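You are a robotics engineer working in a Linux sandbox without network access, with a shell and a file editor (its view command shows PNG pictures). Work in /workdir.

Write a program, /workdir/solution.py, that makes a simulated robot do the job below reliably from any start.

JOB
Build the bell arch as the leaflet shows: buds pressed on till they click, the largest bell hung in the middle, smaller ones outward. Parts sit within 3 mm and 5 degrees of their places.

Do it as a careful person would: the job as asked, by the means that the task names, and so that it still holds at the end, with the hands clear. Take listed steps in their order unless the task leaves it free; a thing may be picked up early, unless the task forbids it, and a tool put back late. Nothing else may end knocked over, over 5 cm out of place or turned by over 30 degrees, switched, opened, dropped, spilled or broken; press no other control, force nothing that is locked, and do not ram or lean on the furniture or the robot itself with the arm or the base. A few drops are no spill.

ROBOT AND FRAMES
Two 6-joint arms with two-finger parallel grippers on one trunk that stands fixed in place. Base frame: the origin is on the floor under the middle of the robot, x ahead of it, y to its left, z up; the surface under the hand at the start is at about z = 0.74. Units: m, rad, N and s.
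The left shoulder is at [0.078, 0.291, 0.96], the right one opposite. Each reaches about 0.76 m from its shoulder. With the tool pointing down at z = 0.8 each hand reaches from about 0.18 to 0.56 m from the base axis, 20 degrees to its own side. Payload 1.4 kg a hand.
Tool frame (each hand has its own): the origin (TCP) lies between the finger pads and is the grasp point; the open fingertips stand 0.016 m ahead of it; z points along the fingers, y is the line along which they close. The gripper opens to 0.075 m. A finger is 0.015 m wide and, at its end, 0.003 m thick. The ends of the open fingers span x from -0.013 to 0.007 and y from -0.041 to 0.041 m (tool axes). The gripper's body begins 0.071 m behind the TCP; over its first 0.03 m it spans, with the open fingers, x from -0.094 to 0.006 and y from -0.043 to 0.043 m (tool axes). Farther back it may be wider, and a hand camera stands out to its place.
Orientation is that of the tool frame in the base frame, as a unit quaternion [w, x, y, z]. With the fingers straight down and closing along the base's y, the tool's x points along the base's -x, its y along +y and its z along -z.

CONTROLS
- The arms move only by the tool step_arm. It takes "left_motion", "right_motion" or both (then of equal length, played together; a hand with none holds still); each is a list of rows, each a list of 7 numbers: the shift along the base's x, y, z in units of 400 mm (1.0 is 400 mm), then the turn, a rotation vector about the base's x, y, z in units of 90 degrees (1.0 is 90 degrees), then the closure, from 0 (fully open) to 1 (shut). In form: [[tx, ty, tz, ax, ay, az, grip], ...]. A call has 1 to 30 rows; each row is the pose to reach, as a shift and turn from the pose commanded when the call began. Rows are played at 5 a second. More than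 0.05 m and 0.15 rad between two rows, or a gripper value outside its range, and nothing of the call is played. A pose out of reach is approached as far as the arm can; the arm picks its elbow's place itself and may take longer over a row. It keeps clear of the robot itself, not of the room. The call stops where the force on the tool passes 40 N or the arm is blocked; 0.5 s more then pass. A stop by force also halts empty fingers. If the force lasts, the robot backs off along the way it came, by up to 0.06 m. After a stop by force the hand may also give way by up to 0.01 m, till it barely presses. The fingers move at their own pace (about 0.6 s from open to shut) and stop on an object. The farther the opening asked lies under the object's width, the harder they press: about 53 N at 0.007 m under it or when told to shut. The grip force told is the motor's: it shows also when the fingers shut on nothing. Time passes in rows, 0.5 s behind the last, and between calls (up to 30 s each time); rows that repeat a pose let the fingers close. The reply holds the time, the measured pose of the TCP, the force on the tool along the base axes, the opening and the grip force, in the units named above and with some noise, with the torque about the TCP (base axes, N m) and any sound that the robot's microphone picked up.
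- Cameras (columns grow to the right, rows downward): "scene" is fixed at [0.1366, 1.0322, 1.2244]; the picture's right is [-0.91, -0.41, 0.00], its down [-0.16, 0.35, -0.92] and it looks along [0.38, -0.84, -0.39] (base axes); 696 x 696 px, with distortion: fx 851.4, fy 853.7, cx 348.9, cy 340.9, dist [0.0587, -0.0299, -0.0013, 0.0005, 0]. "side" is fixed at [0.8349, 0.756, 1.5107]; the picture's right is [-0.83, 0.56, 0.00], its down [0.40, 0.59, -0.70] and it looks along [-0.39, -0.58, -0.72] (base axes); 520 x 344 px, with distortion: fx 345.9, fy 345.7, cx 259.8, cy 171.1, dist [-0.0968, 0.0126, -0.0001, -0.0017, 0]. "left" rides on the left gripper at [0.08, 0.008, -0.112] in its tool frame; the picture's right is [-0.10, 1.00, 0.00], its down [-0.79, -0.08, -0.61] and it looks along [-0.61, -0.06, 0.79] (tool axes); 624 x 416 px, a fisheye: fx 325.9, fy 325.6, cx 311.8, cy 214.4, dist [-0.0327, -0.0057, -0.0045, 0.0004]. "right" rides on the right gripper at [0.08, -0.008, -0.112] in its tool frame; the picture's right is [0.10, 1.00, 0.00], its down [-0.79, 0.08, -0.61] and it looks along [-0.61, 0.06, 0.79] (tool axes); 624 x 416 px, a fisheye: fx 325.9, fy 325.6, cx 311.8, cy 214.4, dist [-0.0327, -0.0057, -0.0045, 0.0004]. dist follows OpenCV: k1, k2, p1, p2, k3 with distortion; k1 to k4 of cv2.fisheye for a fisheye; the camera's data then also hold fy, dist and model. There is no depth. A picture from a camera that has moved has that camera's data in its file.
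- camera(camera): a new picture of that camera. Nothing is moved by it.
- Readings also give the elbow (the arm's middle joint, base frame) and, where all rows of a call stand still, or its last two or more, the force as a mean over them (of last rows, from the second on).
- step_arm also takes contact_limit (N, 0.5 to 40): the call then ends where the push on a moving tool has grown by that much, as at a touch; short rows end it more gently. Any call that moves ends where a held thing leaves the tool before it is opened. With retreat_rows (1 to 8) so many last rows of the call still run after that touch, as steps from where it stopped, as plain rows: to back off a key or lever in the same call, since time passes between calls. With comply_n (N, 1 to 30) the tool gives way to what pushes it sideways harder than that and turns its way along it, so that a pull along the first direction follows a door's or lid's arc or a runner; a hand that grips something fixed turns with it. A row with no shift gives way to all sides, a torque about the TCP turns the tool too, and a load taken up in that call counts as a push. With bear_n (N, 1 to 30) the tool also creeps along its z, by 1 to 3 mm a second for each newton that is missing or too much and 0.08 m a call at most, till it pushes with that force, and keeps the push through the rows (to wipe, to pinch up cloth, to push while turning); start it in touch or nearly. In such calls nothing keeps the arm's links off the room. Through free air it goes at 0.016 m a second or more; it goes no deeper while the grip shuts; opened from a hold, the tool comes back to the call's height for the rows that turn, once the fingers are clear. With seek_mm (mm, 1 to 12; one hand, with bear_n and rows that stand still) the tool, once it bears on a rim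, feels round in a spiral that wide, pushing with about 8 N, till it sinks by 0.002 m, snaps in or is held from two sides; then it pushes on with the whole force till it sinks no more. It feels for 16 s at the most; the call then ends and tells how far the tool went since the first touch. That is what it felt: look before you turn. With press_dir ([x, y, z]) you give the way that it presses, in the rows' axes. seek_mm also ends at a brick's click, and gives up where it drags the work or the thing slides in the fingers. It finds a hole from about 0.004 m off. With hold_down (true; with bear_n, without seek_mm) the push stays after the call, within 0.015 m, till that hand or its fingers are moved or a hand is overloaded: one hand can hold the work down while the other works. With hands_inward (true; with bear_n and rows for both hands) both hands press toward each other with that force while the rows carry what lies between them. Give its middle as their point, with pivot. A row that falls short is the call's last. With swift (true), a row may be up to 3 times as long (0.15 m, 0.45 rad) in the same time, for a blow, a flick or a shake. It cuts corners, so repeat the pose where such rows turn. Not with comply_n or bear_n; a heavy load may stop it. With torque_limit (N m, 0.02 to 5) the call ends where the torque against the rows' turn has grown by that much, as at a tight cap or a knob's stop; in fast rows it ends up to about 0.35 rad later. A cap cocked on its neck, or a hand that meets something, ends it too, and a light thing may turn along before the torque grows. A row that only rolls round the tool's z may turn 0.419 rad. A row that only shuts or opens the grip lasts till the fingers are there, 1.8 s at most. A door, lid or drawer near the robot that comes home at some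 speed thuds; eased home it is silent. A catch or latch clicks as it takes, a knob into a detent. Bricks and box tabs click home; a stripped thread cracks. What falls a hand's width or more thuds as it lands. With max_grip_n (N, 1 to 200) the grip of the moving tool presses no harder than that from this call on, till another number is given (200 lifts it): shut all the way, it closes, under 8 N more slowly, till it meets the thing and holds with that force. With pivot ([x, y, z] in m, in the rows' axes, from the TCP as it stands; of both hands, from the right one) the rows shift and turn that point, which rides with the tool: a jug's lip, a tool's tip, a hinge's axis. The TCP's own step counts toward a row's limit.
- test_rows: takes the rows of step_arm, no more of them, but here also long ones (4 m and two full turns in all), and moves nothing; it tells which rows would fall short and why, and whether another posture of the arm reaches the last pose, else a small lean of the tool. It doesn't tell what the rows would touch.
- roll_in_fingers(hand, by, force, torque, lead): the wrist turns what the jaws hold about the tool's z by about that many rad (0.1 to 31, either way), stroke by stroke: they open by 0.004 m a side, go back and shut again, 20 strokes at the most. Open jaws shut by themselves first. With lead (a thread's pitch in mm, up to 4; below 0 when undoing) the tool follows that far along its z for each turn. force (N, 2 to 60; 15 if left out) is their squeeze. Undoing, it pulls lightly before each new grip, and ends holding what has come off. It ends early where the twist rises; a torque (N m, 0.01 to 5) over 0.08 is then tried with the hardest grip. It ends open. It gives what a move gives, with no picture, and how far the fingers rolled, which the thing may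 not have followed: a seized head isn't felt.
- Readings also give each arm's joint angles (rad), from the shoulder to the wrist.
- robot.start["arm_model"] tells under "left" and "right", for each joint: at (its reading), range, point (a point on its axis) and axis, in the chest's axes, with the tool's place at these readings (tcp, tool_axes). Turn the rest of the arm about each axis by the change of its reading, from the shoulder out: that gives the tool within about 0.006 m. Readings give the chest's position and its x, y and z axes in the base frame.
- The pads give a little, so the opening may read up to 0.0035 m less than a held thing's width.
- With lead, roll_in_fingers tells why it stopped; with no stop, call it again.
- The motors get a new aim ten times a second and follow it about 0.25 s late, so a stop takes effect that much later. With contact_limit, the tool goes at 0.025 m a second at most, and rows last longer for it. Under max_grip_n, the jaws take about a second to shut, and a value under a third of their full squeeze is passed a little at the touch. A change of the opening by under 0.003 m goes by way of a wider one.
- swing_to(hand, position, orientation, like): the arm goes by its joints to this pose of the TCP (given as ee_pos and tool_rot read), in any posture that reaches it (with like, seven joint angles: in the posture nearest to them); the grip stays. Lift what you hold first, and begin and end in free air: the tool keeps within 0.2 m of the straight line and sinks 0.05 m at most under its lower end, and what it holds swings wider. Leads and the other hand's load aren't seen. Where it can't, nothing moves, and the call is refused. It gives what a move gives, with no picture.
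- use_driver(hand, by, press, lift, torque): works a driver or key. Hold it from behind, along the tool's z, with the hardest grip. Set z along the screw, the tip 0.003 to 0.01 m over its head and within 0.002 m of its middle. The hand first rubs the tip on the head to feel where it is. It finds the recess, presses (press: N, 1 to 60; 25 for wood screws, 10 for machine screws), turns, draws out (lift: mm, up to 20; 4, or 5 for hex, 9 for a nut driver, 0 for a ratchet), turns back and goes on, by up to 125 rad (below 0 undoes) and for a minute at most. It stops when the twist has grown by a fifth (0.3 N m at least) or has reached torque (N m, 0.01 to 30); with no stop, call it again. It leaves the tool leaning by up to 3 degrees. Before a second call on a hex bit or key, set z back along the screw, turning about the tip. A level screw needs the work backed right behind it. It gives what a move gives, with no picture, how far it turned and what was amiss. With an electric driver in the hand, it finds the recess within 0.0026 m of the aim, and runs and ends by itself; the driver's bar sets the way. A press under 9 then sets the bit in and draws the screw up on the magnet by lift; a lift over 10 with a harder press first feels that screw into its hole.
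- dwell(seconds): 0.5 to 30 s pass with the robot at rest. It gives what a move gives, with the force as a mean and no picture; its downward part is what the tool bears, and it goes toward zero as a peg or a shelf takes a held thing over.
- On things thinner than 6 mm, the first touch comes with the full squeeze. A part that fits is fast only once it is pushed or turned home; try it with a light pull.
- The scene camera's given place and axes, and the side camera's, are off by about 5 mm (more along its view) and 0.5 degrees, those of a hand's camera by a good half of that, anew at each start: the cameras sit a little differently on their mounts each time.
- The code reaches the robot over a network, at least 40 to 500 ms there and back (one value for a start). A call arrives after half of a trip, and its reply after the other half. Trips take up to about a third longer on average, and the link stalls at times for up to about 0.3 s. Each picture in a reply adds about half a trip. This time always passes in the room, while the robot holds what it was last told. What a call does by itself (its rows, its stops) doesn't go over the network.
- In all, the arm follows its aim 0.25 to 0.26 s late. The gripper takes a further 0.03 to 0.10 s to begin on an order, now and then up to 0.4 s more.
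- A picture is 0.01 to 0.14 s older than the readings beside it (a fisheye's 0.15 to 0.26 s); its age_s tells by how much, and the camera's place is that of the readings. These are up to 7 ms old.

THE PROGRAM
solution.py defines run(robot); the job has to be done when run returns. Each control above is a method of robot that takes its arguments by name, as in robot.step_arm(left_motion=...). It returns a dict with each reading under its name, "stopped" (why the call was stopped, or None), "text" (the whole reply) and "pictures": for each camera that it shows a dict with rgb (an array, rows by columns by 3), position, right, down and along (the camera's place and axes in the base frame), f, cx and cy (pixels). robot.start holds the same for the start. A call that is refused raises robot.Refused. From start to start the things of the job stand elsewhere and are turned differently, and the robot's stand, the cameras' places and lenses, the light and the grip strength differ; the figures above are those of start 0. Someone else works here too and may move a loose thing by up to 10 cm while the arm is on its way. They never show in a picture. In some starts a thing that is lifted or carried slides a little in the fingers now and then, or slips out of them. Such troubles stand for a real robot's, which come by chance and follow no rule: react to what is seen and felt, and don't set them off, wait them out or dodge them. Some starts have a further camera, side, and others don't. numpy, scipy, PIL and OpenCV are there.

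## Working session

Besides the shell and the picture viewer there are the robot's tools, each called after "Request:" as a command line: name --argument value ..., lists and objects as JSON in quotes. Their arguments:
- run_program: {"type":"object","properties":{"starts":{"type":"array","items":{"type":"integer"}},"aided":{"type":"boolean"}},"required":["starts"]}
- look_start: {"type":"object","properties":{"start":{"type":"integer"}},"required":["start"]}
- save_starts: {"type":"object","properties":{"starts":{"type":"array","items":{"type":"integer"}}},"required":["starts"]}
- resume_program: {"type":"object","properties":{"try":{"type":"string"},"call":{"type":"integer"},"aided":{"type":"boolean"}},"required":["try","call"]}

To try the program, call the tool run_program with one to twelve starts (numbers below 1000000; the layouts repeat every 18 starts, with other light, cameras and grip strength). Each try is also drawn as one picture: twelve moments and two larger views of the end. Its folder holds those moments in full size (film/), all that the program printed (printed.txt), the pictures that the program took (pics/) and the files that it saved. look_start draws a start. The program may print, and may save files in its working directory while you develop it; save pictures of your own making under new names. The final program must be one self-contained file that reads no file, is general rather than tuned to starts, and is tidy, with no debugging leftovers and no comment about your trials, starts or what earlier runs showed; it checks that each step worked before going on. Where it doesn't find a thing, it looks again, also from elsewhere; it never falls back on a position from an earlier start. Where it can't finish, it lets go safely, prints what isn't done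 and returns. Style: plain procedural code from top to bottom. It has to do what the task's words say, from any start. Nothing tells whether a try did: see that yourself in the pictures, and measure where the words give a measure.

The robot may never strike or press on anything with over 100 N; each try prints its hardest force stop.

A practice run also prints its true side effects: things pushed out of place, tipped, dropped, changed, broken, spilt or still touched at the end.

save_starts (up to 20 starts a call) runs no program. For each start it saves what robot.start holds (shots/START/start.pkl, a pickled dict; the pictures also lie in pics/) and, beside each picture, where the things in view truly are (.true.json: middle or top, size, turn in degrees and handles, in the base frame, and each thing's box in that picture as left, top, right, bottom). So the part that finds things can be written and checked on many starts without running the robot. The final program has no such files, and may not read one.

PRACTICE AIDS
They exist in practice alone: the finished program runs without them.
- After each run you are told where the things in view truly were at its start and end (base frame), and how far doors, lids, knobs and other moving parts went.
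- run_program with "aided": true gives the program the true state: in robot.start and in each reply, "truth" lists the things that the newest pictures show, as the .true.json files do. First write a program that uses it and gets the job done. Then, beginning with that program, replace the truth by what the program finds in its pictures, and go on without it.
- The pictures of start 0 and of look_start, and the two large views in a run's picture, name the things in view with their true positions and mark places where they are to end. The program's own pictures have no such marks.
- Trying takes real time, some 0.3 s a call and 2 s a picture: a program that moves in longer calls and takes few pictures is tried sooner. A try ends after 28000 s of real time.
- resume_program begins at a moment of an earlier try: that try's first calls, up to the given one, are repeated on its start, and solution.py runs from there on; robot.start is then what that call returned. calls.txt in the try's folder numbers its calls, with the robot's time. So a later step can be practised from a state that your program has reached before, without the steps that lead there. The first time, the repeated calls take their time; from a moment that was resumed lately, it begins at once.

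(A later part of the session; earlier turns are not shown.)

```bash
cd /workdir; ls -R runs | head -40; cat runs/002_start9/calls.txt; cut -c1-400 runs/002_start9/printed.txt | grep -v "^right_\|^chest" | head -70
```

```text
runs:
002_start9

runs/002_start9:
calls.txt
film
film.png
pics
printed.txt
solution.py

runs/002_start9/film:
00_0s.png
01_0s.png
02_8s.png
03_8s.png
04_8s.png
05_8s.png
06_11s.png
07_11s.png
08_11s.png
09_11s.png
10_12s.png
11_12s.png

runs/002_start9/pics:
000_left.json
000_left.png
000_right.json
000_right.png
000_scene.json
000_scene.png
000_side.json
000_side.png
002_left.json
002_left.png
008_scene.json
008_scene.png
1 0.9 s step_arm
2 1.2 s camera
3 1.5 s test_rows
4 8.3 s step_arm
5 10.0 s dwell
6 11.2 s swing_to
7 11.5 s camera
/workdir/runs/002_start9 True 3.13.15 (main, Aug  5 2026, 12:25:43) [GCC 15.3.0] 2
['Refused', '_answer', '_n', 'start']
1.111584186553955 clock: 0.9
left_ee_pos: [0.288, 0.4206, 0.996]
left_tool_rot: [-0.007, -0.006, 1.0, 0.002]
left_ft_force: [-2.2, -0.3, -1.1]
left_torque: [-0.01, -0.05, -0.03]
left_gripper_width: 0.0749
left_gripper_force: 0.1
left_joint angles: [-0.414, 0.11, 0.0, 1.649, 1.395, 1.58, -0.401]
left_elbow: [0.1049, 0.32, 1.222]
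left joints allow a turn about the tool's z of: [1.745, -2.618]
2.6994853019714355 taken ['stopped', 'text', 'taken', 'truth', 'pictures'] ['left']
0.49675822257995605 {'stopped': None, 'text': 'left hand would fall short: row 1 (row 1: joint 4 at its end (1 is at the shoulder); short by 0.311 m and 0.0 rad; no clear posture reaches the last pose from here)', 'left hand would fall short': 'row 1 (row 1: joint 4 at its end (1 is at the shoulder); short by 0.311 m and 0.0 rad; no clear posture reaches the last pose from here)', 'truth': [{'name
6.473344087600708 8.3
2.3527944087982178 clock: 10.0
left_ee_pos: [0.2853, 0.4194, 0.987]
left_tool_rot: [-0.014, -0.006, 1.0, -0.001]
left_ft_force: [-2.8, -1.1, -2.0]
left_mean force: [-2.81, -1.44, -2.7]
left_torque: [0.02, -0.05, -0.01]
left_gripper_width: 0.0749
left_gripper_force: 0.0
left_joint angles: [-0.414, 0.11, 0.0, 1.688, 1.372, 1.58, -0.401]
left_elbow: [0.1049, 0.32, 1.222]
0.9778919219970703 clock: 11.2
left_ee_pos: [0.3503, 0.3016, 0.9987]
left_tool_rot: [0.008, 0.024, 1.0, 0.001]
left_ft_force: [-5.0, 0.0, -2.7]
left_torque: [0.02, -0.04, -0.02]
left_gripper_width: 0.0749
left_gripper_force: 0.1
left_joint angles: [0.002, 0.225, 0.0, 1.497, 1.403, 1.573, -0.044]
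left_elbow: [0.1392, 0.2999, 1.2169]
2.1389365196228027 [{'name': 'rosewood plinth', 'centre': [0.44, 0.066, 0.775], 'size': [0.39, 0.1, 0.035], 'yaw': -90.0, 'tilt': 0, 'foot_top_z': [0.758, 0.793]}, {'name': 'turned post', 'centre': [0.525, 0.39, 0.847], 'size': [0.03, 0.029, 0.179], 'yaw': -169.0, 'tilt': 0, 'foot_top_z': [0.758, 0.937]}, {'name': 'turned post', 'centre': [0.419, -0.257, 0.847], 'size': [0.03, 0.029, 0.179], 'yaw'
matmul 0.9108097553253174
```

```bash
cd /workdir
cat > dev/kin.py <<'E'
import numpy as np
from scipy.spatial.transform import Rotation as Rot
SIGN={'left':1.0,'right':-1.0}
DOWN=np.diag([-1.0,1.0,-1.0])
LO=np.array([-2.5,-1.536,0.035,-1.536,-1.536,-2.059]); HI=np.array([2.5,2.059,3.054,1.536,1.536,2.059])
def rx(a): c,s=np.cos(a),np.sin(a); return np.array([[1,0,0],[0,c,-s],[0,s,c]])
def ry(a): c,s=np.cos(a),np.sin(a); return np.array([[c,0,s],[0,1,0],[-s,0,c]])
def rz(a): c,s=np.cos(a),np.sin(a); return np.array([[c,-s,0],[s,c,0],[0,0,1]])
def joints(hand,q):
    s=SIGN[hand]
    return np.array([-s*q[0],q[1],q[3],q[4],s*(q[5]-np.pi/2),s*q[6]])
def fk(hand,q):
    A=rz(q[0]); p=np.array([0.06,0.3*SIGN[hand],0.96])+A@[0.02,0,0]
    p=p+A@ry(q[1])@[0,0,0.264]
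    p=p+A@ry(q[1]+q[2]-np.pi/2)@[0.245,0,0.06]
    B=A@ry(q[1]+q[2]+q[3]-np.pi)
    p=p+B@[0,0,-0.074]
    R=B@rx(q[4])@rz(q[5])@DOWN
    return p+R@[0.044,0,0.1663],R
def ik(hand,p,R):
    w=p-R@[0.044,0,0.1663]-[0.06,0.3*SIGN[hand],0.96]
    a=np.arctan2(w[1],w[0])
    M=rz(-a)@R@DOWN
    b=np.arcsin(np.clip(-M[1,2],-1,1)); pitch=np.arctan2(M[0,2],M[2,2]); c=np.arctan2(M[1,0],M[1,1])
    u=np.hypot(w[0],w[1])-0.02+0.074*np.sin(pitch); v=w[2]+0.074*np.cos(pitch)
    l1=0.264;l2=np.hypot(0.245,0.06); d2=u*u+v*v
    k=(d2-l1*l1-l2*l2)/(2*l1*l2)
    if abs(k)>1: return None
    e=np.arccos(k)
    q1=np.arctan2(u,v)-np.arctan2(l2*np.sin(e),l1+l2*np.cos(e))
    q2=e+np.arctan2(0.06,0.245)
    return np.array([a,q1,q2,pitch+np.pi-q1-q2,b,c])
def ok(q,m=0.05): return q is not None and np.all(q>LO+m) and np.all(q<HI-m)
def pose(r,hand):
    w,x,y,z=r[hand+'_tool_rot']; return np.array(r[hand+'_ee_pos']),Rot.from_quat([x,y,z,w]).as_matrix()
def quat(R): x,y,z,w=Rot.from_matrix(R).as_quat(); return [float(w),float(x),float(y),float(z)]
def orient(yaw,tilt,roll=0): return rz(yaw)@ry(-tilt)@rz(roll)@DOWN
E
cat > dev/col.py <<'E'
import pickle,time,numpy as np
from kin import *
S={'cmd':{},'grip':{'left':0,'right':0},'log':[],'r':None}
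def sync(robot,hand,p,R):
    S['r']=robot.swing_to(hand=hand,position=[float(v) for v in p],orientation=quat(R)); S['cmd'][hand]=(np.array(p),R)
    S['log'].append(('move',hand,S['cmd'][hand],strip(S['r'])))
def strip(r): return {k:v for k,v in r.items() if k not in('pictures','text')}
def play(robot,hand,poses,grips=None,**kw):
    for i in range(0,len(poses),30):
        p0,R0=S['cmd'][hand]; ch=poses[i:i+30]
        rows=[[float(v) for v in [*((p-p0)/0.4),*(Rot.from_matrix(R@R0.T).as_rotvec()/(np.pi/2)),S['grip'][hand]]] for p,R in ch]
        S['r']=robot.step_arm(**{hand+'_motion':rows},**kw); S['cmd'][hand]=ch[-1]
        S['log'].append(('move',hand,S['cmd'][hand],strip(S['r'])))
        if S['r']['stopped']: print('stopped',S['r']['stopped'])
    return S['r']
def line(robot,hand,p,R,step=0.04,**kw):
    p0,R0=S['cmd'][hand]; rv=Rot.from_matrix(R@R0.T).as_rotvec(); p=np.array(p)
    n=max(1,int(np.ceil(max(np.linalg.norm(p-p0)/step,np.linalg.norm(rv)/0.14))))
    return play(robot,hand,[(p0+(p-p0)*t,Rot.from_rotvec(rv*t).as_matrix()@R0) for t in np.arange(1,n+1)/n],**kw)
def snap(robot,cam):
    r=robot.camera(camera=cam); S['log'].append(('pic',cam,r['pictures'][cam],strip(S['r']),r.get('truth')))
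    return r['pictures'][cam]
def save(): pickle.dump(S['log'],open('log.pkl','wb'))
E
python3 - <<'E'
import sys; sys.path.insert(0,'dev')
from kin import *
import pickle
for s in (0,3):
  d=pickle.load(open(f'shots/{s}/start.pkl','rb'))
  for h in SIGN:
    q=joints(h,d['arm_model'][h]['at']); p,R=fk(h,q); p2,R2=pose(d,h)
    print(p-p2,np.abs(R-R2).max(),ik(h,p,R)-q)
E
cat > solution.py <<'E'
import sys,time; sys.path.insert(0,'/workdir/dev')
from col import *
def run(robot):
    t0=time.time(); print('start',t0)
    rng=np.random.default_rng(1)
    tr=robot.start['truth']; by=[t for t in tr if 'board' in t['name']][0]['centre']
    S['log'].append(('start',robot.start))
    for h in SIGN: sync(robot,h,[0.3,0.42*SIGN[h],1.03],DOWN)
    for h in SIGN:
        n=0
        while n<22:
            p=np.array([rng.uniform(0.25,0.5),SIGN[h]*rng.uniform(-0.05,0.42),rng.uniform(0.98,1.02)])
            if n>=12: p=np.array([rng.uniform(0.28,0.5),by[1]+rng.uniform(-0.12,0.12),rng.uniform(0.89,0.93)])
            R=orient(rng.uniform(-1,1),rng.uniform(-0.15,0.45),rng.uniform(-0.8,0.8))
            if not ok(ik(h,p,R),0.1): continue
            if n==12: line(robot,h,[p[0],p[1],1.0],S['cmd'][h][1])
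            line(robot,h,p,R); snap(robot,h); n+=1
        p,R=S['cmd'][h]; line(robot,h,[p[0],p[1],1.02],R)
        line(robot,h,[0.3,0.42*SIGN[h],1.03],DOWN)
    save(); print('end',time.time(),time.time()-t0)
E
```

```text
[2.25624516e-05 1.83862613e-05 1.70385158e-05] 0.0011864546079842992 [ 5.55111512e-17 -5.13478149e-16  1.11022302e-15 -6.66133815e-16
  1.73472348e-18 -5.55111512e-17]
[-5.23401577e-05 -1.21160505e-04 -1.67171970e-04] 0.0016494696492479729 [ 0.00000000e+00 -4.99600361e-16  8.88178420e-16 -6.66133815e-16
 -1.73472348e-18  0.00000000e+00]
[ 0.00011555  0.00012359 -0.00015653] 0.0005051951722328217 [-5.55111512e-17 -1.94289029e-16  1.11022302e-15 -1.33226763e-15
 -1.73472348e-18  5.55111512e-17]
[ 6.25596277e-06 -2.13627983e-05 -7.39664285e-07] 0.0010884262435735276 [ 2.77555756e-17 -5.27355937e-16  6.66133815e-16 -4.44089210e-16
  1.73472348e-18 -2.77555756e-17]
```

Request:
run_program --starts '[9,10,15]' --aided true

```text
start 9: the program ran to its end; ended at 134 s after 96 calls; force stops 0; side effects: none; picture: runs/003_start9/film.png
truly, at the start (base frame, m): rosewood plinth middle [0.44, 0.066, 0.775], turned -90.0 degrees; turned post middle [0.525, 0.39, 0.847], turned -169.0 degrees; turned post middle [0.419, -0.257, 0.847], turned -163.0 degrees; lintel middle [0.285, 0.066, 0.799], turned -90.0 degrees; tiny brass bell middle [0.27, -0.184, 0.78], turned -90.0 degrees; small brass bell middle [0.291, 0.416, 0.783], turned 71.0 degrees; medium brass bell middle [0.383, -0.316, 0.786], turned -166.0 degrees; large brass bell middle [0.346, 0.337, 0.789], turned -59.0 degrees; medium brass bell middle [0.267, 0.34, 0.786], turned -147.0 degrees; small brass bell middle [0.562, -0.03, 0.765], turned 12.0 degrees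; tiny brass bell middle [0.292, -0.334, 0.78], turned -115.0 degrees; brass bud middle [0.221, 0.175, 0.778], turned 178.0 degrees; brass bud middle [0.434, -0.343, 0.778], turned 9.0 degrees; blue felt board middle [0.37, 0.066, 0.755], turned -90.0 degrees
truly, at the end (base frame, m): rosewood plinth middle [0.44, 0.066, 0.775], turned -90.0 degrees; turned post middle [0.525, 0.39, 0.847], turned -169.0 degrees; turned post middle [0.419, -0.257, 0.847], turned -163.0 degrees; lintel middle [0.285, 0.066, 0.799], turned -90.0 degrees; tiny brass bell middle [0.27, -0.184, 0.78], turned -90.0 degrees; small brass bell middle [0.291, 0.416, 0.783], turned 71.0 degrees; medium brass bell middle [0.383, -0.316, 0.786], turned -166.0 degrees; large brass bell middle [0.346, 0.337, 0.789], turned -59.0 degrees; medium brass bell middle [0.267, 0.34, 0.786], turned -147.0 degrees; small brass bell middle [0.562, -0.03, 0.765], turned 12.0 degrees; tiny brass bell middle [0.292, -0.334, 0.78], turned -115.0 degrees; brass bud middle [0.221, 0.175, 0.778], turned 178.0 degrees; brass bud middle [0.434, -0.343, 0.778], turned 9.0 degrees; blue felt board middle [0.37, 0.066, 0.755], turned -90.0 degrees
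start 1798011759.661289
end 1798012032.905282 273.2439937591553

start 10: the program ran to its end; ended at 119 s after 96 calls; force stops 0; side effects: none; picture: runs/003_start10/film.png
truly, at the start (base frame, m): rosewood plinth middle [0.379, 0.038, 0.775], turned -89.0 degrees; turned post middle [0.226, 0.425, 0.847], turned 18.0 degrees; turned post middle [0.517, -0.324, 0.83], turned -156.0 degrees; lintel middle [0.224, 0.036, 0.799], turned -89.0 degrees; tiny brass bell middle [0.206, -0.235, 0.78], turned -11.0 degrees; small brass bell middle [0.462, 0.228, 0.783], turned 38.0 degrees; medium brass bell middle [0.359, -0.265, 0.786], turned -98.0 degrees; large brass bell middle [0.423, 0.463, 0.789], turned 174.0 degrees; medium brass bell middle [0.273, 0.293, 0.786], turned -41.0 degrees; small brass bell middle [0.288, -0.202, 0.783], turned -99.0 degrees; tiny brass bell middle [0.304, -0.332, 0.78], turned -144.0 degrees; brass bud middle [0.462, 0.15, 0.778], turned -33.0 degrees; brass bud middle [0.514, -0.249, 0.76], turned 131.0 degrees; blue felt board middle [0.309, 0.037, 0.755], turned -89.0 degrees; bell arch leaflet middle [0.634, 0.26, 0.873], turned -81.0 degrees
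truly, at the end (base frame, m): rosewood plinth middle [0.379, 0.038, 0.775], turned -89.0 degrees; turned post middle [0.226, 0.425, 0.847], turned 18.0 degrees; turned post middle [0.517, -0.324, 0.83], turned -156.0 degrees; lintel middle [0.224, 0.036, 0.799], turned -89.0 degrees; tiny brass bell middle [0.206, -0.235, 0.78], turned -11.0 degrees; small brass bell middle [0.462, 0.228, 0.783], turned 38.0 degrees; medium brass bell middle [0.359, -0.265, 0.786], turned -98.0 degrees; large brass bell middle [0.423, 0.463, 0.789], turned 174.0 degrees; medium brass bell middle [0.273, 0.293, 0.786], turned -41.0 degrees; small brass bell middle [0.288, -0.202, 0.783], turned -99.0 degrees; tiny brass bell middle [0.304, -0.332, 0.78], turned -144.0 degrees; brass bud middle [0.462, 0.15, 0.778], turned -33.0 degrees; brass bud middle [0.514, -0.249, 0.76], turned 131.0 degrees; bell arch leaflet middle [0.634, 0.26, 0.873], turned -81.0 degrees; blue felt board middle [0.309, 0.037, 0.755], turned -89.0 degrees
start 1798011754.4281704
end 1798012011.5303535 257.1021840572357

start 15: the program ran to its end; ended at 130 s after 96 calls; force stops 0; side effects: none; picture: runs/003_start15/film.png
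truly, at the start (base frame, m): rosewood plinth middle [0.483, 0.047, 0.775], turned -92.0 degrees; turned post middle [0.514, 0.452, 0.847], turned -35.0 degrees; turned post middle [0.415, -0.351, 0.847], turned 117.0 degrees; lintel middle [0.329, 0.051, 0.799], turned -92.0 degrees; tiny brass bell middle [0.306, -0.198, 0.78], turned -92.0 degrees; small brass bell middle [0.452, 0.442, 0.783], turned -167.0 degrees; medium brass bell middle [0.561, -0.232, 0.786], turned 115.0 degrees; large brass bell middle [0.367, 0.435, 0.789], turned 51.0 degrees; medium brass bell middle [0.399, 0.125, 0.786], turned -105.0 degrees; small brass bell middle [0.284, -0.262, 0.783], turned -158.0 degrees; tiny brass bell middle [0.35, -0.326, 0.78], turned -80.0 degrees; brass bud middle [0.476, 0.345, 0.778], turned -128.0 degrees; brass bud middle [0.547, -0.305, 0.778], turned 36.0 degrees; blue felt board middle [0.413, 0.049, 0.755], turned -92.0 degrees
truly, at the end (base frame, m): rosewood plinth middle [0.483, 0.047, 0.775], turned -92.0 degrees; turned post middle [0.514, 0.452, 0.847], turned -35.0 degrees; turned post middle [0.415, -0.351, 0.847], turned 117.0 degrees; lintel middle [0.329, 0.051, 0.799], turned -92.0 degrees; tiny brass bell middle [0.306, -0.198, 0.78], turned -92.0 degrees; small brass bell middle [0.452, 0.442, 0.783], turned -167.0 degrees; medium brass bell middle [0.561, -0.232, 0.786], turned 115.0 degrees; large brass bell middle [0.367, 0.435, 0.789], turned 51.0 degrees; medium brass bell middle [0.399, 0.125, 0.786], turned -105.0 degrees; small brass bell middle [0.284, -0.262, 0.783], turned -158.0 degrees; tiny brass bell middle [0.35, -0.326, 0.78], turned -80.0 degrees; brass bud middle [0.476, 0.345, 0.778], turned -128.0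 degrees; brass bud middle [0.547, -0.305, 0.778], turned 36.0 degrees; blue felt board middle [0.413, 0.049, 0.755], turned -92.0 degrees
start 1798011759.0773625
end 1798012032.2762334 273.1988716125488
```

```bash
cd /workdir; ls runs runs/*
```

```text
runs:
002_start9
003_start10
003_start15
003_start9

runs/002_start9:
calls.txt
film
film.png
pics
printed.txt
solution.py

runs/003_start10:
calls.txt
film
film.png
log.pkl
pics
printed.txt
solution.py

runs/003_start15:
calls.txt
film
film.png
log.pkl
pics
printed.txt
solution.py

runs/003_start9:
calls.txt
film
film.png
log.pkl
pics
printed.txt
solution.py
```

```bash
cd /workdir
cat > dev/util.py <<'E'
import pickle,cv2,numpy as np
def load(run): return pickle.load(open(f'/workdir/runs/{run}/log.pkl','rb'))
def pics(run): return [e for e in load(run) if e[0]=='pic']
def sheet(ims,name,cols=3,scale=1.0,labels=None):
    ims=[cv2.resize(np.ascontiguousarray(i),None,fx=scale,fy=scale,interpolation=cv2.INTER_CUBIC if scale>1 else cv2.INTER_AREA) for i in ims]
    h=max(i.shape[0] for i in ims); w=max(i.shape[1] for i in ims)
    out=np.zeros((h*((len(ims)+cols-1)//cols),w*cols,3),np.uint8)
    for k,i in enumerate(ims):
        if i.ndim==2: i=np.dstack([i]*3)
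        i=np.ascontiguousarray(i)
        if labels is not None: cv2.putText(i,str(labels[k]),(3,14),0,0.5,(255,255,0),1)
        out[k//cols*h:k//cols*h+i.shape[0],k%cols*w:k%cols*w+i.shape[1]]=i
    cv2.imwrite(f'/workdir/tmp/{name}.png',out[...,::-1])
E
cd dev && python3 -c "
from util import *
ims=[];lab=[]
for r in ['003_start9','003_start10','003_start15']:
    P=pics(r)
    for k in (3,14,38): ims.append(P[k][2]['rgb']); lab.append(r+' %d'%k)
sheet(ims,'a',3,1,lab)"
```

```text
(no output)
```

View /workdir/tmp/a.png

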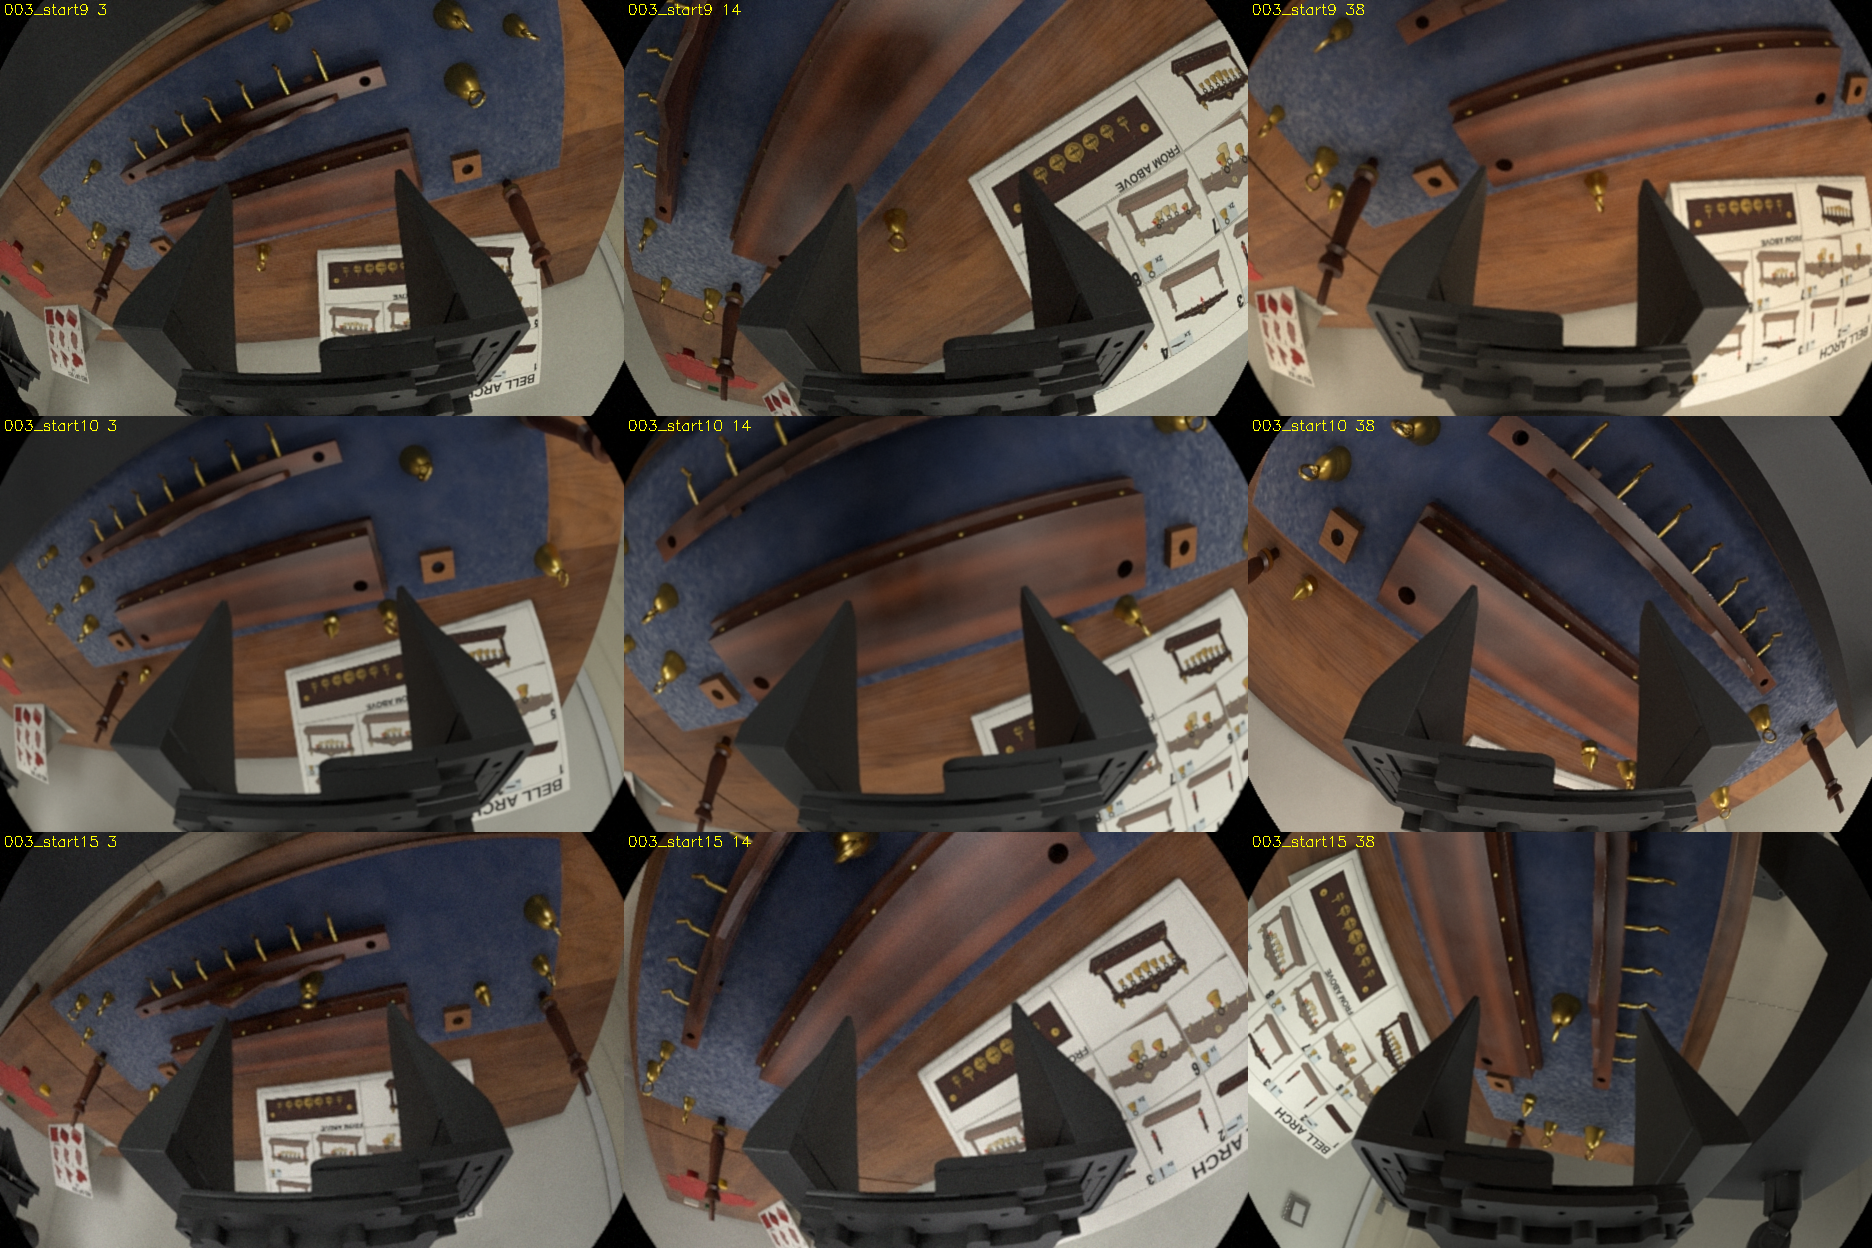

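```bash
cd /workdir/dev && cat > cam.py <<'E'
import numpy as np, cv2
def axes(p): return np.array([p['right'],p['down'],p['along']]).T
def orth(R): u,_,v=np.linalg.svd(R); return u@v
def proj_c(p,X):
    if p['model']=='fisheye':
        r=np.hypot(X[...,0],X[...,1])+1e-12; t=np.arctan2(r,X[...,2]); k=p['dist']; t2=t*t
        s=t*(1+t2*(k[0]+t2*(k[1]+t2*(k[2]+t2*k[3]))))/r
        return np.stack([p['f']*s*X[...,0]+p['cx'],p['fy']*s*X[...,1]+p['cy']],-1)
    x=X[...,0]/X[...,2];y=X[...,1]/X[...,2];r2=x*x+y*y;k=p['dist'];s=1+r2*(k[0]+r2*(k[1]+r2*k[4]))
    return np.stack([p['f']*(x*s+2*k[2]*x*y+k[3]*(r2+2*x*x))+p['cx'],p['fy']*(y*s+k[2]*(r2+2*y*y)+2*k[3]*x*y)+p['cy']],-1)
def rays_c(p,uv):
    uv=np.asarray(uv,float); x=(uv[...,0]-p['cx'])/p['f']; y=(uv[...,1]-p['cy'])/p['fy']
    if p['model']=='fisheye':
        d=np.hypot(x,y)+1e-12; t=d.copy(); k=p['dist']
        for _ in range(8): t2=t*t; t=d/(1+t2*(k[0]+t2*(k[1]+t2*(k[2]+t2*k[3]))))
        return np.stack([np.sin(t)*x/d,np.sin(t)*y/d,np.cos(t)],-1)
    K=np.array([[p['f'],0,p['cx']],[0,p['fy'],p['cy']],[0,0,1]])
    n=cv2.undistortPoints(uv.reshape(-1,1,2),K,np.array(p['dist'])).reshape(uv.shape)
    v=np.concatenate([n,np.ones(n.shape[:-1]+(1,))],-1); return v/np.linalg.norm(v,axis=-1,keepdims=True)
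E
cat > ba.py <<'E'
import sys,pickle,time
from util import *; from cam import *; from kin import *
import scipy.sparse as sp, scipy.sparse.linalg as spl
np.set_printoptions(precision=2,suppress=True,linewidth=170)
def skew(v):
    M=np.zeros(v.shape[:-1]+(3,3)); M[...,0,1]=-v[...,2];M[...,0,2]=v[...,1];M[...,1,0]=v[...,2];M[...,1,2]=-v[...,0];M[...,2,0]=-v[...,1];M[...,2,1]=v[...,0]; return M
def run(name):
    P=[e for e in pics(name) if e[1] in SIGN]
    sift=cv2.SIFT_create(contrastThreshold=0.012,edgeThreshold=8)
    F=[]
    masks={}
    for h in SIGN:
        g=np.array([cv2.cvtColor(e[2]['rgb'],cv2.COLOR_RGB2GRAY) for e in P if e[1]==h])
        m=(np.percentile(g,90,axis=0)>85)&(g.std(0)>14)
        masks[h]=cv2.erode(cv2.morphologyEx(m.astype(np.uint8),cv2.MORPH_OPEN,np.ones((9,9))),np.ones((9,9)))
        masks[h][:170]|=cv2.erode((g.max(0)>15).astype(np.uint8),np.ones((9,9)))[:170]
    for e in P:
        p=e[2]; g=np.sqrt(p['rgb'].astype(np.float32).mean(2)/255)*255
        k,d=sift.detectAndCompute(g.astype(np.uint8),masks[e[1]])
        uv=np.array([q.pt for q in k])-0.25; d=np.sqrt(d/d.sum(1,keepdims=True))
        F.append((uv,d,rays_c(p,uv),np.array([q.size for q in k])))
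    C=np.array([e[2]['position'] for e in P]); R=np.array([orth(axes(e[2])) for e in P]); C0=C.copy();R0=R.copy()
    print([len(f[0]) for f in F])
    par={}
    def find(a):
        while par.setdefault(a,a)!=a: a=par[a]
        return a
    for i in range(len(P)):
        for j in range(i):
            D=F[i][1]@F[j][1].T
            wi=F[i][2]@R[i].T; wj=F[j][2]@R[j].T
            Xi=C[i]+wi*((0.76-C[i][2])/np.minimum(wi[:,2:],-0.2)); Xj=C[j]+wj*((0.76-C[j][2])/np.minimum(wj[:,2:],-0.2))
            D[np.linalg.norm(Xi[:,None]-Xj[None],axis=2)>0.15]=0
            o=np.argsort(-D,1)[:,:2]; a=np.arange(len(D)); d1=np.sqrt(2-2*np.minimum(D[a,o[:,0]],1)); d2=np.sqrt(2-2*np.minimum(D[a,o[:,1]],1))
            g=(d1<0.75*d2)&(D.argmax(0)[o[:,0]]==a)&(d1<0.45)
            a=a[g];b=o[g,0]
            if len(a)<12: continue
            ni=F[i][2][a];nj=F[j][2][b]
            E,m=cv2.findEssentialMat(ni[:,:2]/ni[:,2:],nj[:,:2]/nj[:,2:],np.eye(3),cv2.RANSAC,0.999,0.004)
            if m is None or m.sum()<10: continue
            for x,y in zip(a[m[:,0]>0],b[m[:,0]>0]): par[find((i,x))]=find((j,y))
    T={}
    for a in list(par): T.setdefault(find(a),[]).append(a)
    T=[t for t in T.values() if len(t)>=3 and len({a[0] for a in t})==len(t)]
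    ci=np.array([a[0] for t in T for a in t]); pi=np.array([k for k,t in enumerate(T) for a in t]); ob=np.array([F[a[0]][2][a[1]] for t in T for a in t])
    X=[]
    for t in T:
        w=np.array([R[a[0]]@F[a[0]][2][a[1]] for a in t]); c=C[[a[0] for a in t]]
        X.append(np.mean(c+w*((0.77-c[:,2:])/np.minimum(w[:,2:],-0.3)),0))
    X=np.array(X);X0=X.copy(); n=len(P); m=len(X)
    for it in range(40):
        d=X[pi]-C[ci]; L=np.linalg.norm(d,axis=1,keepdims=True); u=d/L; w=np.einsum('nij,nj->ni',R[ci],ob)
        r=(u-w)*326; e=np.linalg.norm(r,axis=1); sc=max(0.6,20*0.8**it); wt=1/np.sqrt(1+(e/sc)**2)
        JX=(np.eye(3)-u[:,:,None]*u[:,None,:])/L[:,:,None]*326; JR=skew(w)*326
        N=len(ci); rows=np.repeat(np.arange(3*N).reshape(N,3,1),9,2)
        cols=np.concatenate([ci[:,None]*6+np.arange(6),6*n+pi[:,None]*3+np.arange(3)],1)[:,None,:].repeat(3,1)
        J=sp.csr_matrix(((np.concatenate([-JX,JR,JX],2)*wt[:,None,None]).ravel(),(rows.ravel(),cols.ravel())),shape=(3*N,6*n+3*m))
        pw=np.concatenate([np.tile([1/0.02]*3+[1/0.2]*3,n),np.full(3*m,1/0.5)])
        pr=np.concatenate([np.hstack([C-C0,Rot.from_matrix(R@R0.transpose(0,2,1)).as_rotvec()]).ravel(),(X-X0).ravel()])
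        dx=spl.spsolve((J.T@J+sp.diags(pw**2+30)).tocsc(),-J.T@(r*wt[:,None]).ravel()-pw**2*pr)
        dc=dx[:6*n].reshape(n,6); C=C+dc[:,:3]; R=Rot.from_rotvec(dc[:,3:]).as_matrix()@R; X=X+dx[6*n:].reshape(m,3)
    print('tracks',m,'obs',N,'median',np.median(e),'inl',(e<1.5).mean(),np.bincount(ci[e<1.5],minlength=n))
    pickle.dump(dict(C=C,R=R,X=X,ci=ci,pi=pi,ob=ob,e=e,C0=C0,R0=R0),open(f'/workdir/tmp/ba_{name}.pkl','wb'))
    return P,C,R,C0,R0,X
if __name__=='__main__':
  for name in sys.argv[1:]:
    P,C,R,C0,R0,X=run(name)
    if name==sys.argv[1]:
      for k,e in enumerate(P):
        h=e[1]; _,Rt=pose(e[3],h)
        print(h[0],(C[k]-C0[k])*1000,np.degrees(Rot.from_matrix(R[k]@R0[k].T).as_rotvec()),np.degrees(Rt.T@Rot.from_matrix(R[k]@R0[k].T).as_rotvec()),joints(h,e[3][h+'_joint angles']))
E
time python3 ba.py 003_start9 003_start10 003_start15
```

```text
Still running in the background as job /tmp/bash_jobs.1000/dfdfc6d56e23 (pid 1173).
```

```bash
cat /tmp/bash_jobs.1000/dfdfc6d56e23/stdout /tmp/bash_jobs.1000/dfdfc6d56e23/stderr; ls /workdir/tmp; top -bn1 | head -12
```

```text
a.png
ba_003_start10.pkl
ba_003_start9.pkl
layouts.txt
leaf.png
sheet.py
sheet0.png
sheet1.png
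sheet2.png
top - 08:05:21 up 40 min,  0 users,  load average: 1.41, 1.28, 0.75
Tasks: 83 total, 2 running, 81 sleep, 0 d-sleep, 0 stopped, 0 zombie
%Cpu(s): 51.3 us,  0.0 sy,  0.0 ni, 48.7 id,  0.0 wa,  0.0 hi,  0.0 si,  0.0 st 
MiB Mem :   3984.7 total,   3248.3 free,    611.4 used,    343.2 buff/cache     
MiB Swap:      0.0 total,      0.0 free,      0.0 used.   3373.3 avail Mem 

  PID USER      PR  NI    VIRT    RES    SHR S  %CPU  %MEM     TIME+ COMMAND
 1177 agent     20   0 1034696 326300  55580 R  98.7   8.0  14:42.05 python3.13
    1 root      10 -10   64992  12628   9960 S   0.0   0.3   0:08.89 process_a+
    2 root      20   0       0      0      0 S   0.0   0.0   0:00.00 kthreadd
    3 root      20   0       0      0      0 S   0.0   0.0   0:00.00 pool_work+
    4 root       0 -20       0      0      0 I   0.0   0.0   0:00.00 kworker/R+
```

```bash
kill -- -$(cat /tmp/bash_jobs.1000/dfdfc6d56e23/pid); cd /workdir/dev && cat > an.py <<'E'
import sys,pickle
from util import *; from cam import *; from kin import *
np.set_printoptions(precision=2,suppress=True,linewidth=170)
for name in sys.argv[1:]:
    P=[e for e in pics(name) if e[1] in SIGN]; B=pickle.load(open(f'/workdir/tmp/ba_{name}.pkl','rb'))
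    C,R,C0,R0,e,ci=[B[k] for k in ('C','R','C0','R0','e','ci')]
    print(len(B['X']),np.median(e),(e<1.5).mean(),np.bincount(ci[e<1.5]))
    for k,en in enumerate(P):
        h=en[1]; pt,Rt=pose(en[3],h); dR=R[k]@R0[k].T
        tcp=C[k]+dR@(pt-C0[k])
        if k%2==0: print(h[0],'dC',(C[k]-C0[k])*1000,'dTCP',(tcp-pt)*1000,'w',np.degrees(Rot.from_matrix(dR).as_rotvec()),'tool',np.degrees(Rt.T@Rot.from_matrix(dR).as_rotvec()),joints(h,en[3][h+'_joint angles']))
E
python3 an.py 003_start9
```

```text
2188 0.2925898136059832 0.8757682994971131 [ 98 189 299 160 132 132 196 284 134 181 115 150 164 202 222 391 179 403 231 392 158  78  63 371 176 324 164 252 248  22 256 200 193  57 141 278 174 240 280 355 253 353
 331 183]
l dC [-2.32  1.99 -0.45] dTCP [-5.44  1.1  -2.55] w [ 0.7   2.61 -2.14] tool [-2.24  1.45  2.18] [0.35 0.34 1.4  1.39 0.01 0.39]
l dC [ 4.41  6.37 -9.72] dTCP [ 4.81 10.05 -8.92] w [ 3.34 -0.07 -1.34] tool [-3.02 -0.89  1.73] [-0.65  0.22  1.47  1.31  0.02  0.95]
l dC [-0.68 -5.92 -2.04] dTCP [-1.69 -2.43 -6.12] w [1.77 1.34 0.71] tool [-0.13  2.3  -0.35] [ 0.14  0.34  1.31  1.22 -0.17 -1.05]
l dC [ 2.94 -4.83 -2.29] dTCP [ 2.1  -0.31 -4.9 ] w [2.13 0.69 0.51] tool [-1.69  1.54 -0.22] [ 0.07  0.3   1.36  1.35 -0.02 -0.51]
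l dC [ 1.64 -1.53 -0.94] dTCP [-1.43  1.4  -3.71] w [ 1.82  1.74 -0.18] tool [-1.77  1.72  0.53] [ 0.01  0.19  1.56  1.27  0.08 -0.01]
l dC [ 2.99 -1.23 -1.82] dTCP [ 0.31  2.65 -3.39] w [ 2.36  1.53 -0.25] tool [-2.71  0.66  0.45] [-0.02  0.36  1.3   1.38 -0.01  0.36]
l dC [ 2.71  4.92 -1.77] dTCP [ 0.15  6.47 -4.01] w [ 2.7   1.41 -2.11] tool [-2.44  1.37  2.43] [-0.35  0.4   1.61  1.04  0.07  0.33]
l dC [ 1.14  0.16 -0.  ] dTCP [-0.77  6.15 -6.22] w [3.52 1.55 0.41] tool [-1.38  3.6   0.31] [-0.45  0.59  1.35  0.94  0.02 -0.34]
l dC [  0.46   9.48 -11.2 ] dTCP [ 3.15 11.71 -6.55] w [ 3.08  0.36 -1.96] tool [-0.94 -2.44  2.57] [-0.66  0.51  1.36  1.25  0.31  1.8 ]
l dC [ 3.07 -0.13 -0.86] dTCP [ 2.47  5.8  -5.06] w [3.27 0.64 0.44] tool [-2.23  2.51  0.29] [-0.58  0.53  1.48  0.92  0.09 -0.08]
l dC [ 3.26 -1.61  0.14] dTCP [ 1.9   3.81 -4.22] w [ 3.13  0.41 -0.47] tool [-1.37  2.79  0.72] [-0.42  0.91  0.78  1.35 -0.01 -0.55]
r dC [ 0.3  -0.54  4.2 ] dTCP [ 0.04 -1.48  3.04] w [-0.06  1.39 -1.11] tool [-0.99  0.75  1.26] [0.22 0.1  1.69 1.04 0.1  1.  ]
r dC [ 2.38 -2.98  5.23] dTCP [ 2.85 -5.67  2.82] w [-1.09  0.76 -1.06] tool [0.22 1.37 0.97] [0.61 0.5  1.1  1.29 0.05 0.38]
r dC [1.52 3.45 3.05] dTCP [1.7  2.23 2.51] w [ 0.49  0.73 -1.48] tool [-0.54  0.4   1.58] [-0.04 -0.05  1.81  1.26  0.09  0.5 ]
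r dC [ 1.68 -0.66  4.  ] dTCP [ 2.01 -3.44  2.89] w [-0.55  0.49 -1.37] tool [0.36 0.7  1.35] [ 0.56  0.08  1.66  1.32 -0.01 -0.05]
r dC [ 2.01 -2.21  3.74] dTCP [ 1.92 -2.48  3.73] w [-0.38  0.12  0.33] tool [ 0.39 -0.02 -0.34] [ 0.36  0.12  1.64  1.37  0.   -0.73]
r dC [ 0.72 -0.79  5.35] dTCP [-1.02  0.36  3.38] w [0.17 1.09 0.49] tool [-0.68  0.83 -0.54] [ 0.43  0.44  1.26  1.18 -0.27 -0.04]
r dC [1.56 1.28 1.79] dTCP [ 0.38 -2.66  3.18] w [-1.42  0.01 -1.18] tool [ 1.   -1.06  1.12] [ 0.58  0.39  1.55  1.19 -0.04 -1.41]
r dC [-2.14 -0.1   2.6 ] dTCP [-2.83 -0.23  1.77] w [-0.59  0.68  0.39] tool [ 0.75  0.32 -0.54] [ 0.46  0.46  1.57  0.76 -0.11 -1.07]
r dC [-1.26 -2.31  1.79] dTCP [-1.34 -3.44  2.07] w [-1.1   0.14  0.29] tool [ 0.97 -0.25 -0.57] [ 0.7   0.52  1.38  1.06 -0.19 -1.08]
r dC [ 1.52 -6.64  4.06] dTCP [ 1.58 -9.38  0.62] w [-1.3   1.16 -0.95] tool [0.22 1.8  0.81] [ 0.73  0.33  1.67  0.74 -0.    0.17]
r dC [ 1.54 -0.07  5.44] dTCP [ 0.57 -1.76  4.06] w [-0.55  0.71 -0.49] tool [0.29 0.91 0.38] [ 0.53  0.36  1.62  1.06 -0.11 -0.14]
```

```bash
cd /workdir/dev && cat > an2.py <<'E'
import sys,pickle
from util import *; from cam import *; from kin import *
from scipy.optimize import least_squares
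np.set_printoptions(precision=2,suppress=True,linewidth=170)
def frames(hand,q):
    A=rz(q[0]); p0=np.array([0.06,0.3*SIGN[hand],0.96]); p1=p0+A@[0.02,0,0]
    p2=p1+A@ry(q[1])@[0,0,0.264]
    p3=p2+A@ry(q[1]+q[2]-np.pi/2)@[0.245,0,0.06]
    B=A@ry(q[1]+q[2]+q[3]-np.pi); w=p3+B@[0,0,-0.074]
    R=B@rx(q[4])@rz(q[5])@DOWN
    return np.array([p0,p1,p2,p3,w,w]),np.array([A[:,2],A[:,1],A[:,1],A[:,1],B[:,0],-R[:,2]]),R
def grav(hand,q):
    P,A,R=frames(hand,q)
    ms=[(1.2,(P[1]+P[2])/2,1),(1.0,(P[2]+P[3])/2,2),(0.45,(P[3]+P[4])/2,3),(0.4,P[4]+R@[0,0,0.02],4),(0.7,P[4]+R@[0.0,0,0.08],5)]
    return np.array([sum(A[j]@np.cross(c-P[j],[0,0,-9.81*m]) for m,c,k in ms if k>=j) for j in range(6)])
if __name__=='__main__':
 for name in sys.argv[1:]:
    L=load(name); P=[];dirs=[];last={}
    for e in L:
        if e[0]=='move':
            h=e[1]; q=joints(h,e[3][h+'_joint angles']); last[h]=(q,np.sign(q-last[h][0]) if h in last else np.zeros(6), ik(h,*e[2])-q)
        if e[0]=='pic' and e[1] in SIGN: P.append(e); dirs.append(last[e[1]])
    B=pickle.load(open(f'/workdir/tmp/ba_{name}.pkl','rb')); C,R,C0,R0,e,ci=[B[k] for k in ('C','R','C0','R0','e','ci')]
    good=np.bincount(ci[e<1.5])>70
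    mount={}
    for h in SIGN:
        m=[(pose(en[3],h)[1].T@(C0[k]-pose(en[3],h)[0]),pose(en[3],h)[1].T@R0[k]) for k,en in enumerate(P) if en[1]==h]
        mount[h]=(np.median([a for a,b in m],0),orth(np.median([b for a,b in m],0))); print(h,mount[h][0]*1000,np.std([a for a,b in m],0)*1000)
    Q=[ik(en[1],C0[k]-R0[k]@mount[en[1]][1].T@mount[en[1]][0],R0[k]@mount[en[1]][1].T) for k,en in enumerate(P)]
    G=[grav(en[1],Q[k]) for k,en in enumerate(P)]
    for use in ['','g','gb','gbd']:
        def res(x,show=False):
            out=[]; RS=Rot.from_rotvec(x[:3]).as_matrix(); 
            for k,en in enumerate(P):
                if not good[k]: continue
                h=en[1]; y=x[7:37] if h=='left' else x[37:67]
                q=Q[k]+y[:6]+('g' in use)*y[12:18]*G[k]+('b' in use)*y[18:24]*np.tanh(G[k]/0.03)+('d' in use)*y[24:30]*dirs[k][1]
                p,Rt=fk(h,q); c=p+Rt@(mount[h][0]+y[6:9]); Rc=Rt@Rot.from_rotvec(y[9:12]).as_matrix()@mount[h][1]
                cb=(1+x[6])*RS@(C[k]-[0.4,0,0.9])+[0.4,0,0.9]+x[3:6]
                out.append(np.r_[(cb-c)*1000,np.degrees(Rt.T@Rot.from_matrix(RS@R[k]@Rc.T).as_rotvec())*4])
            if show: return np.array(out)
            pr=np.tile(np.r_[[1/0.03]*6,[1/0.003]*3,[1/0.005]*3,[1/0.03]*18],2)*0.3
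            return np.r_[np.ravel(out),pr*x[7:]]
        s=least_squares(res,np.zeros(67),x_scale=0.01,max_nfev=6); r=res(s.x,True)
        print(name,use,'rms',np.sqrt((r**2).mean(0))/[1,1,1,4,4,4],'scale',s.x[6])
        for y in (s.x[7:37],s.x[37:67]):
            print('   off',np.degrees(y[:6]),'mount',y[6:9]*1000,np.degrees(y[9:12]),*([ 'g',np.degrees(y[12:18])] if 'g' in use else []),*([ 'b',np.degrees(y[18:24])] if 'b' in use else []),*([ 'd',np.degrees(y[24:30])] if 'd' in use else []))
    print('cmd-meas by direction (deg)'); 
    for h in SIGN:
        D=np.array([d[2] for d,en in zip(dirs,P) if en[1]==h]); Sg=np.array([d[1] for d,en in zip(dirs,P) if en[1]==h])
        for s in (1,-1): print(h,s,np.degrees([D[Sg[:,j]==s,j].mean() for j in range(6)]),np.degrees([D[Sg[:,j]==s,j].std() for j in range(6)]))
E
time timeout 500 python3 an2.py 003_start9 003_start10
```

```text
Traceback (most recent call last):
  File "/workdir/dev/an2.py", line 21, in <module>
    h=e[1]; q=joints(h,e[3][h+'_joint angles']); last[h]=(q,np.sign(q-last[h][0]) if h in last else np.zeros(6), ik(h,*e[2])-q)
                                                                                                                 ~~~~~~~~~~~^~
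TypeError: unsupported operand type(s) for -: 'NoneType' and 'float'

real	0m0.643s
user	0m0.667s
sys	0m0.117s
```

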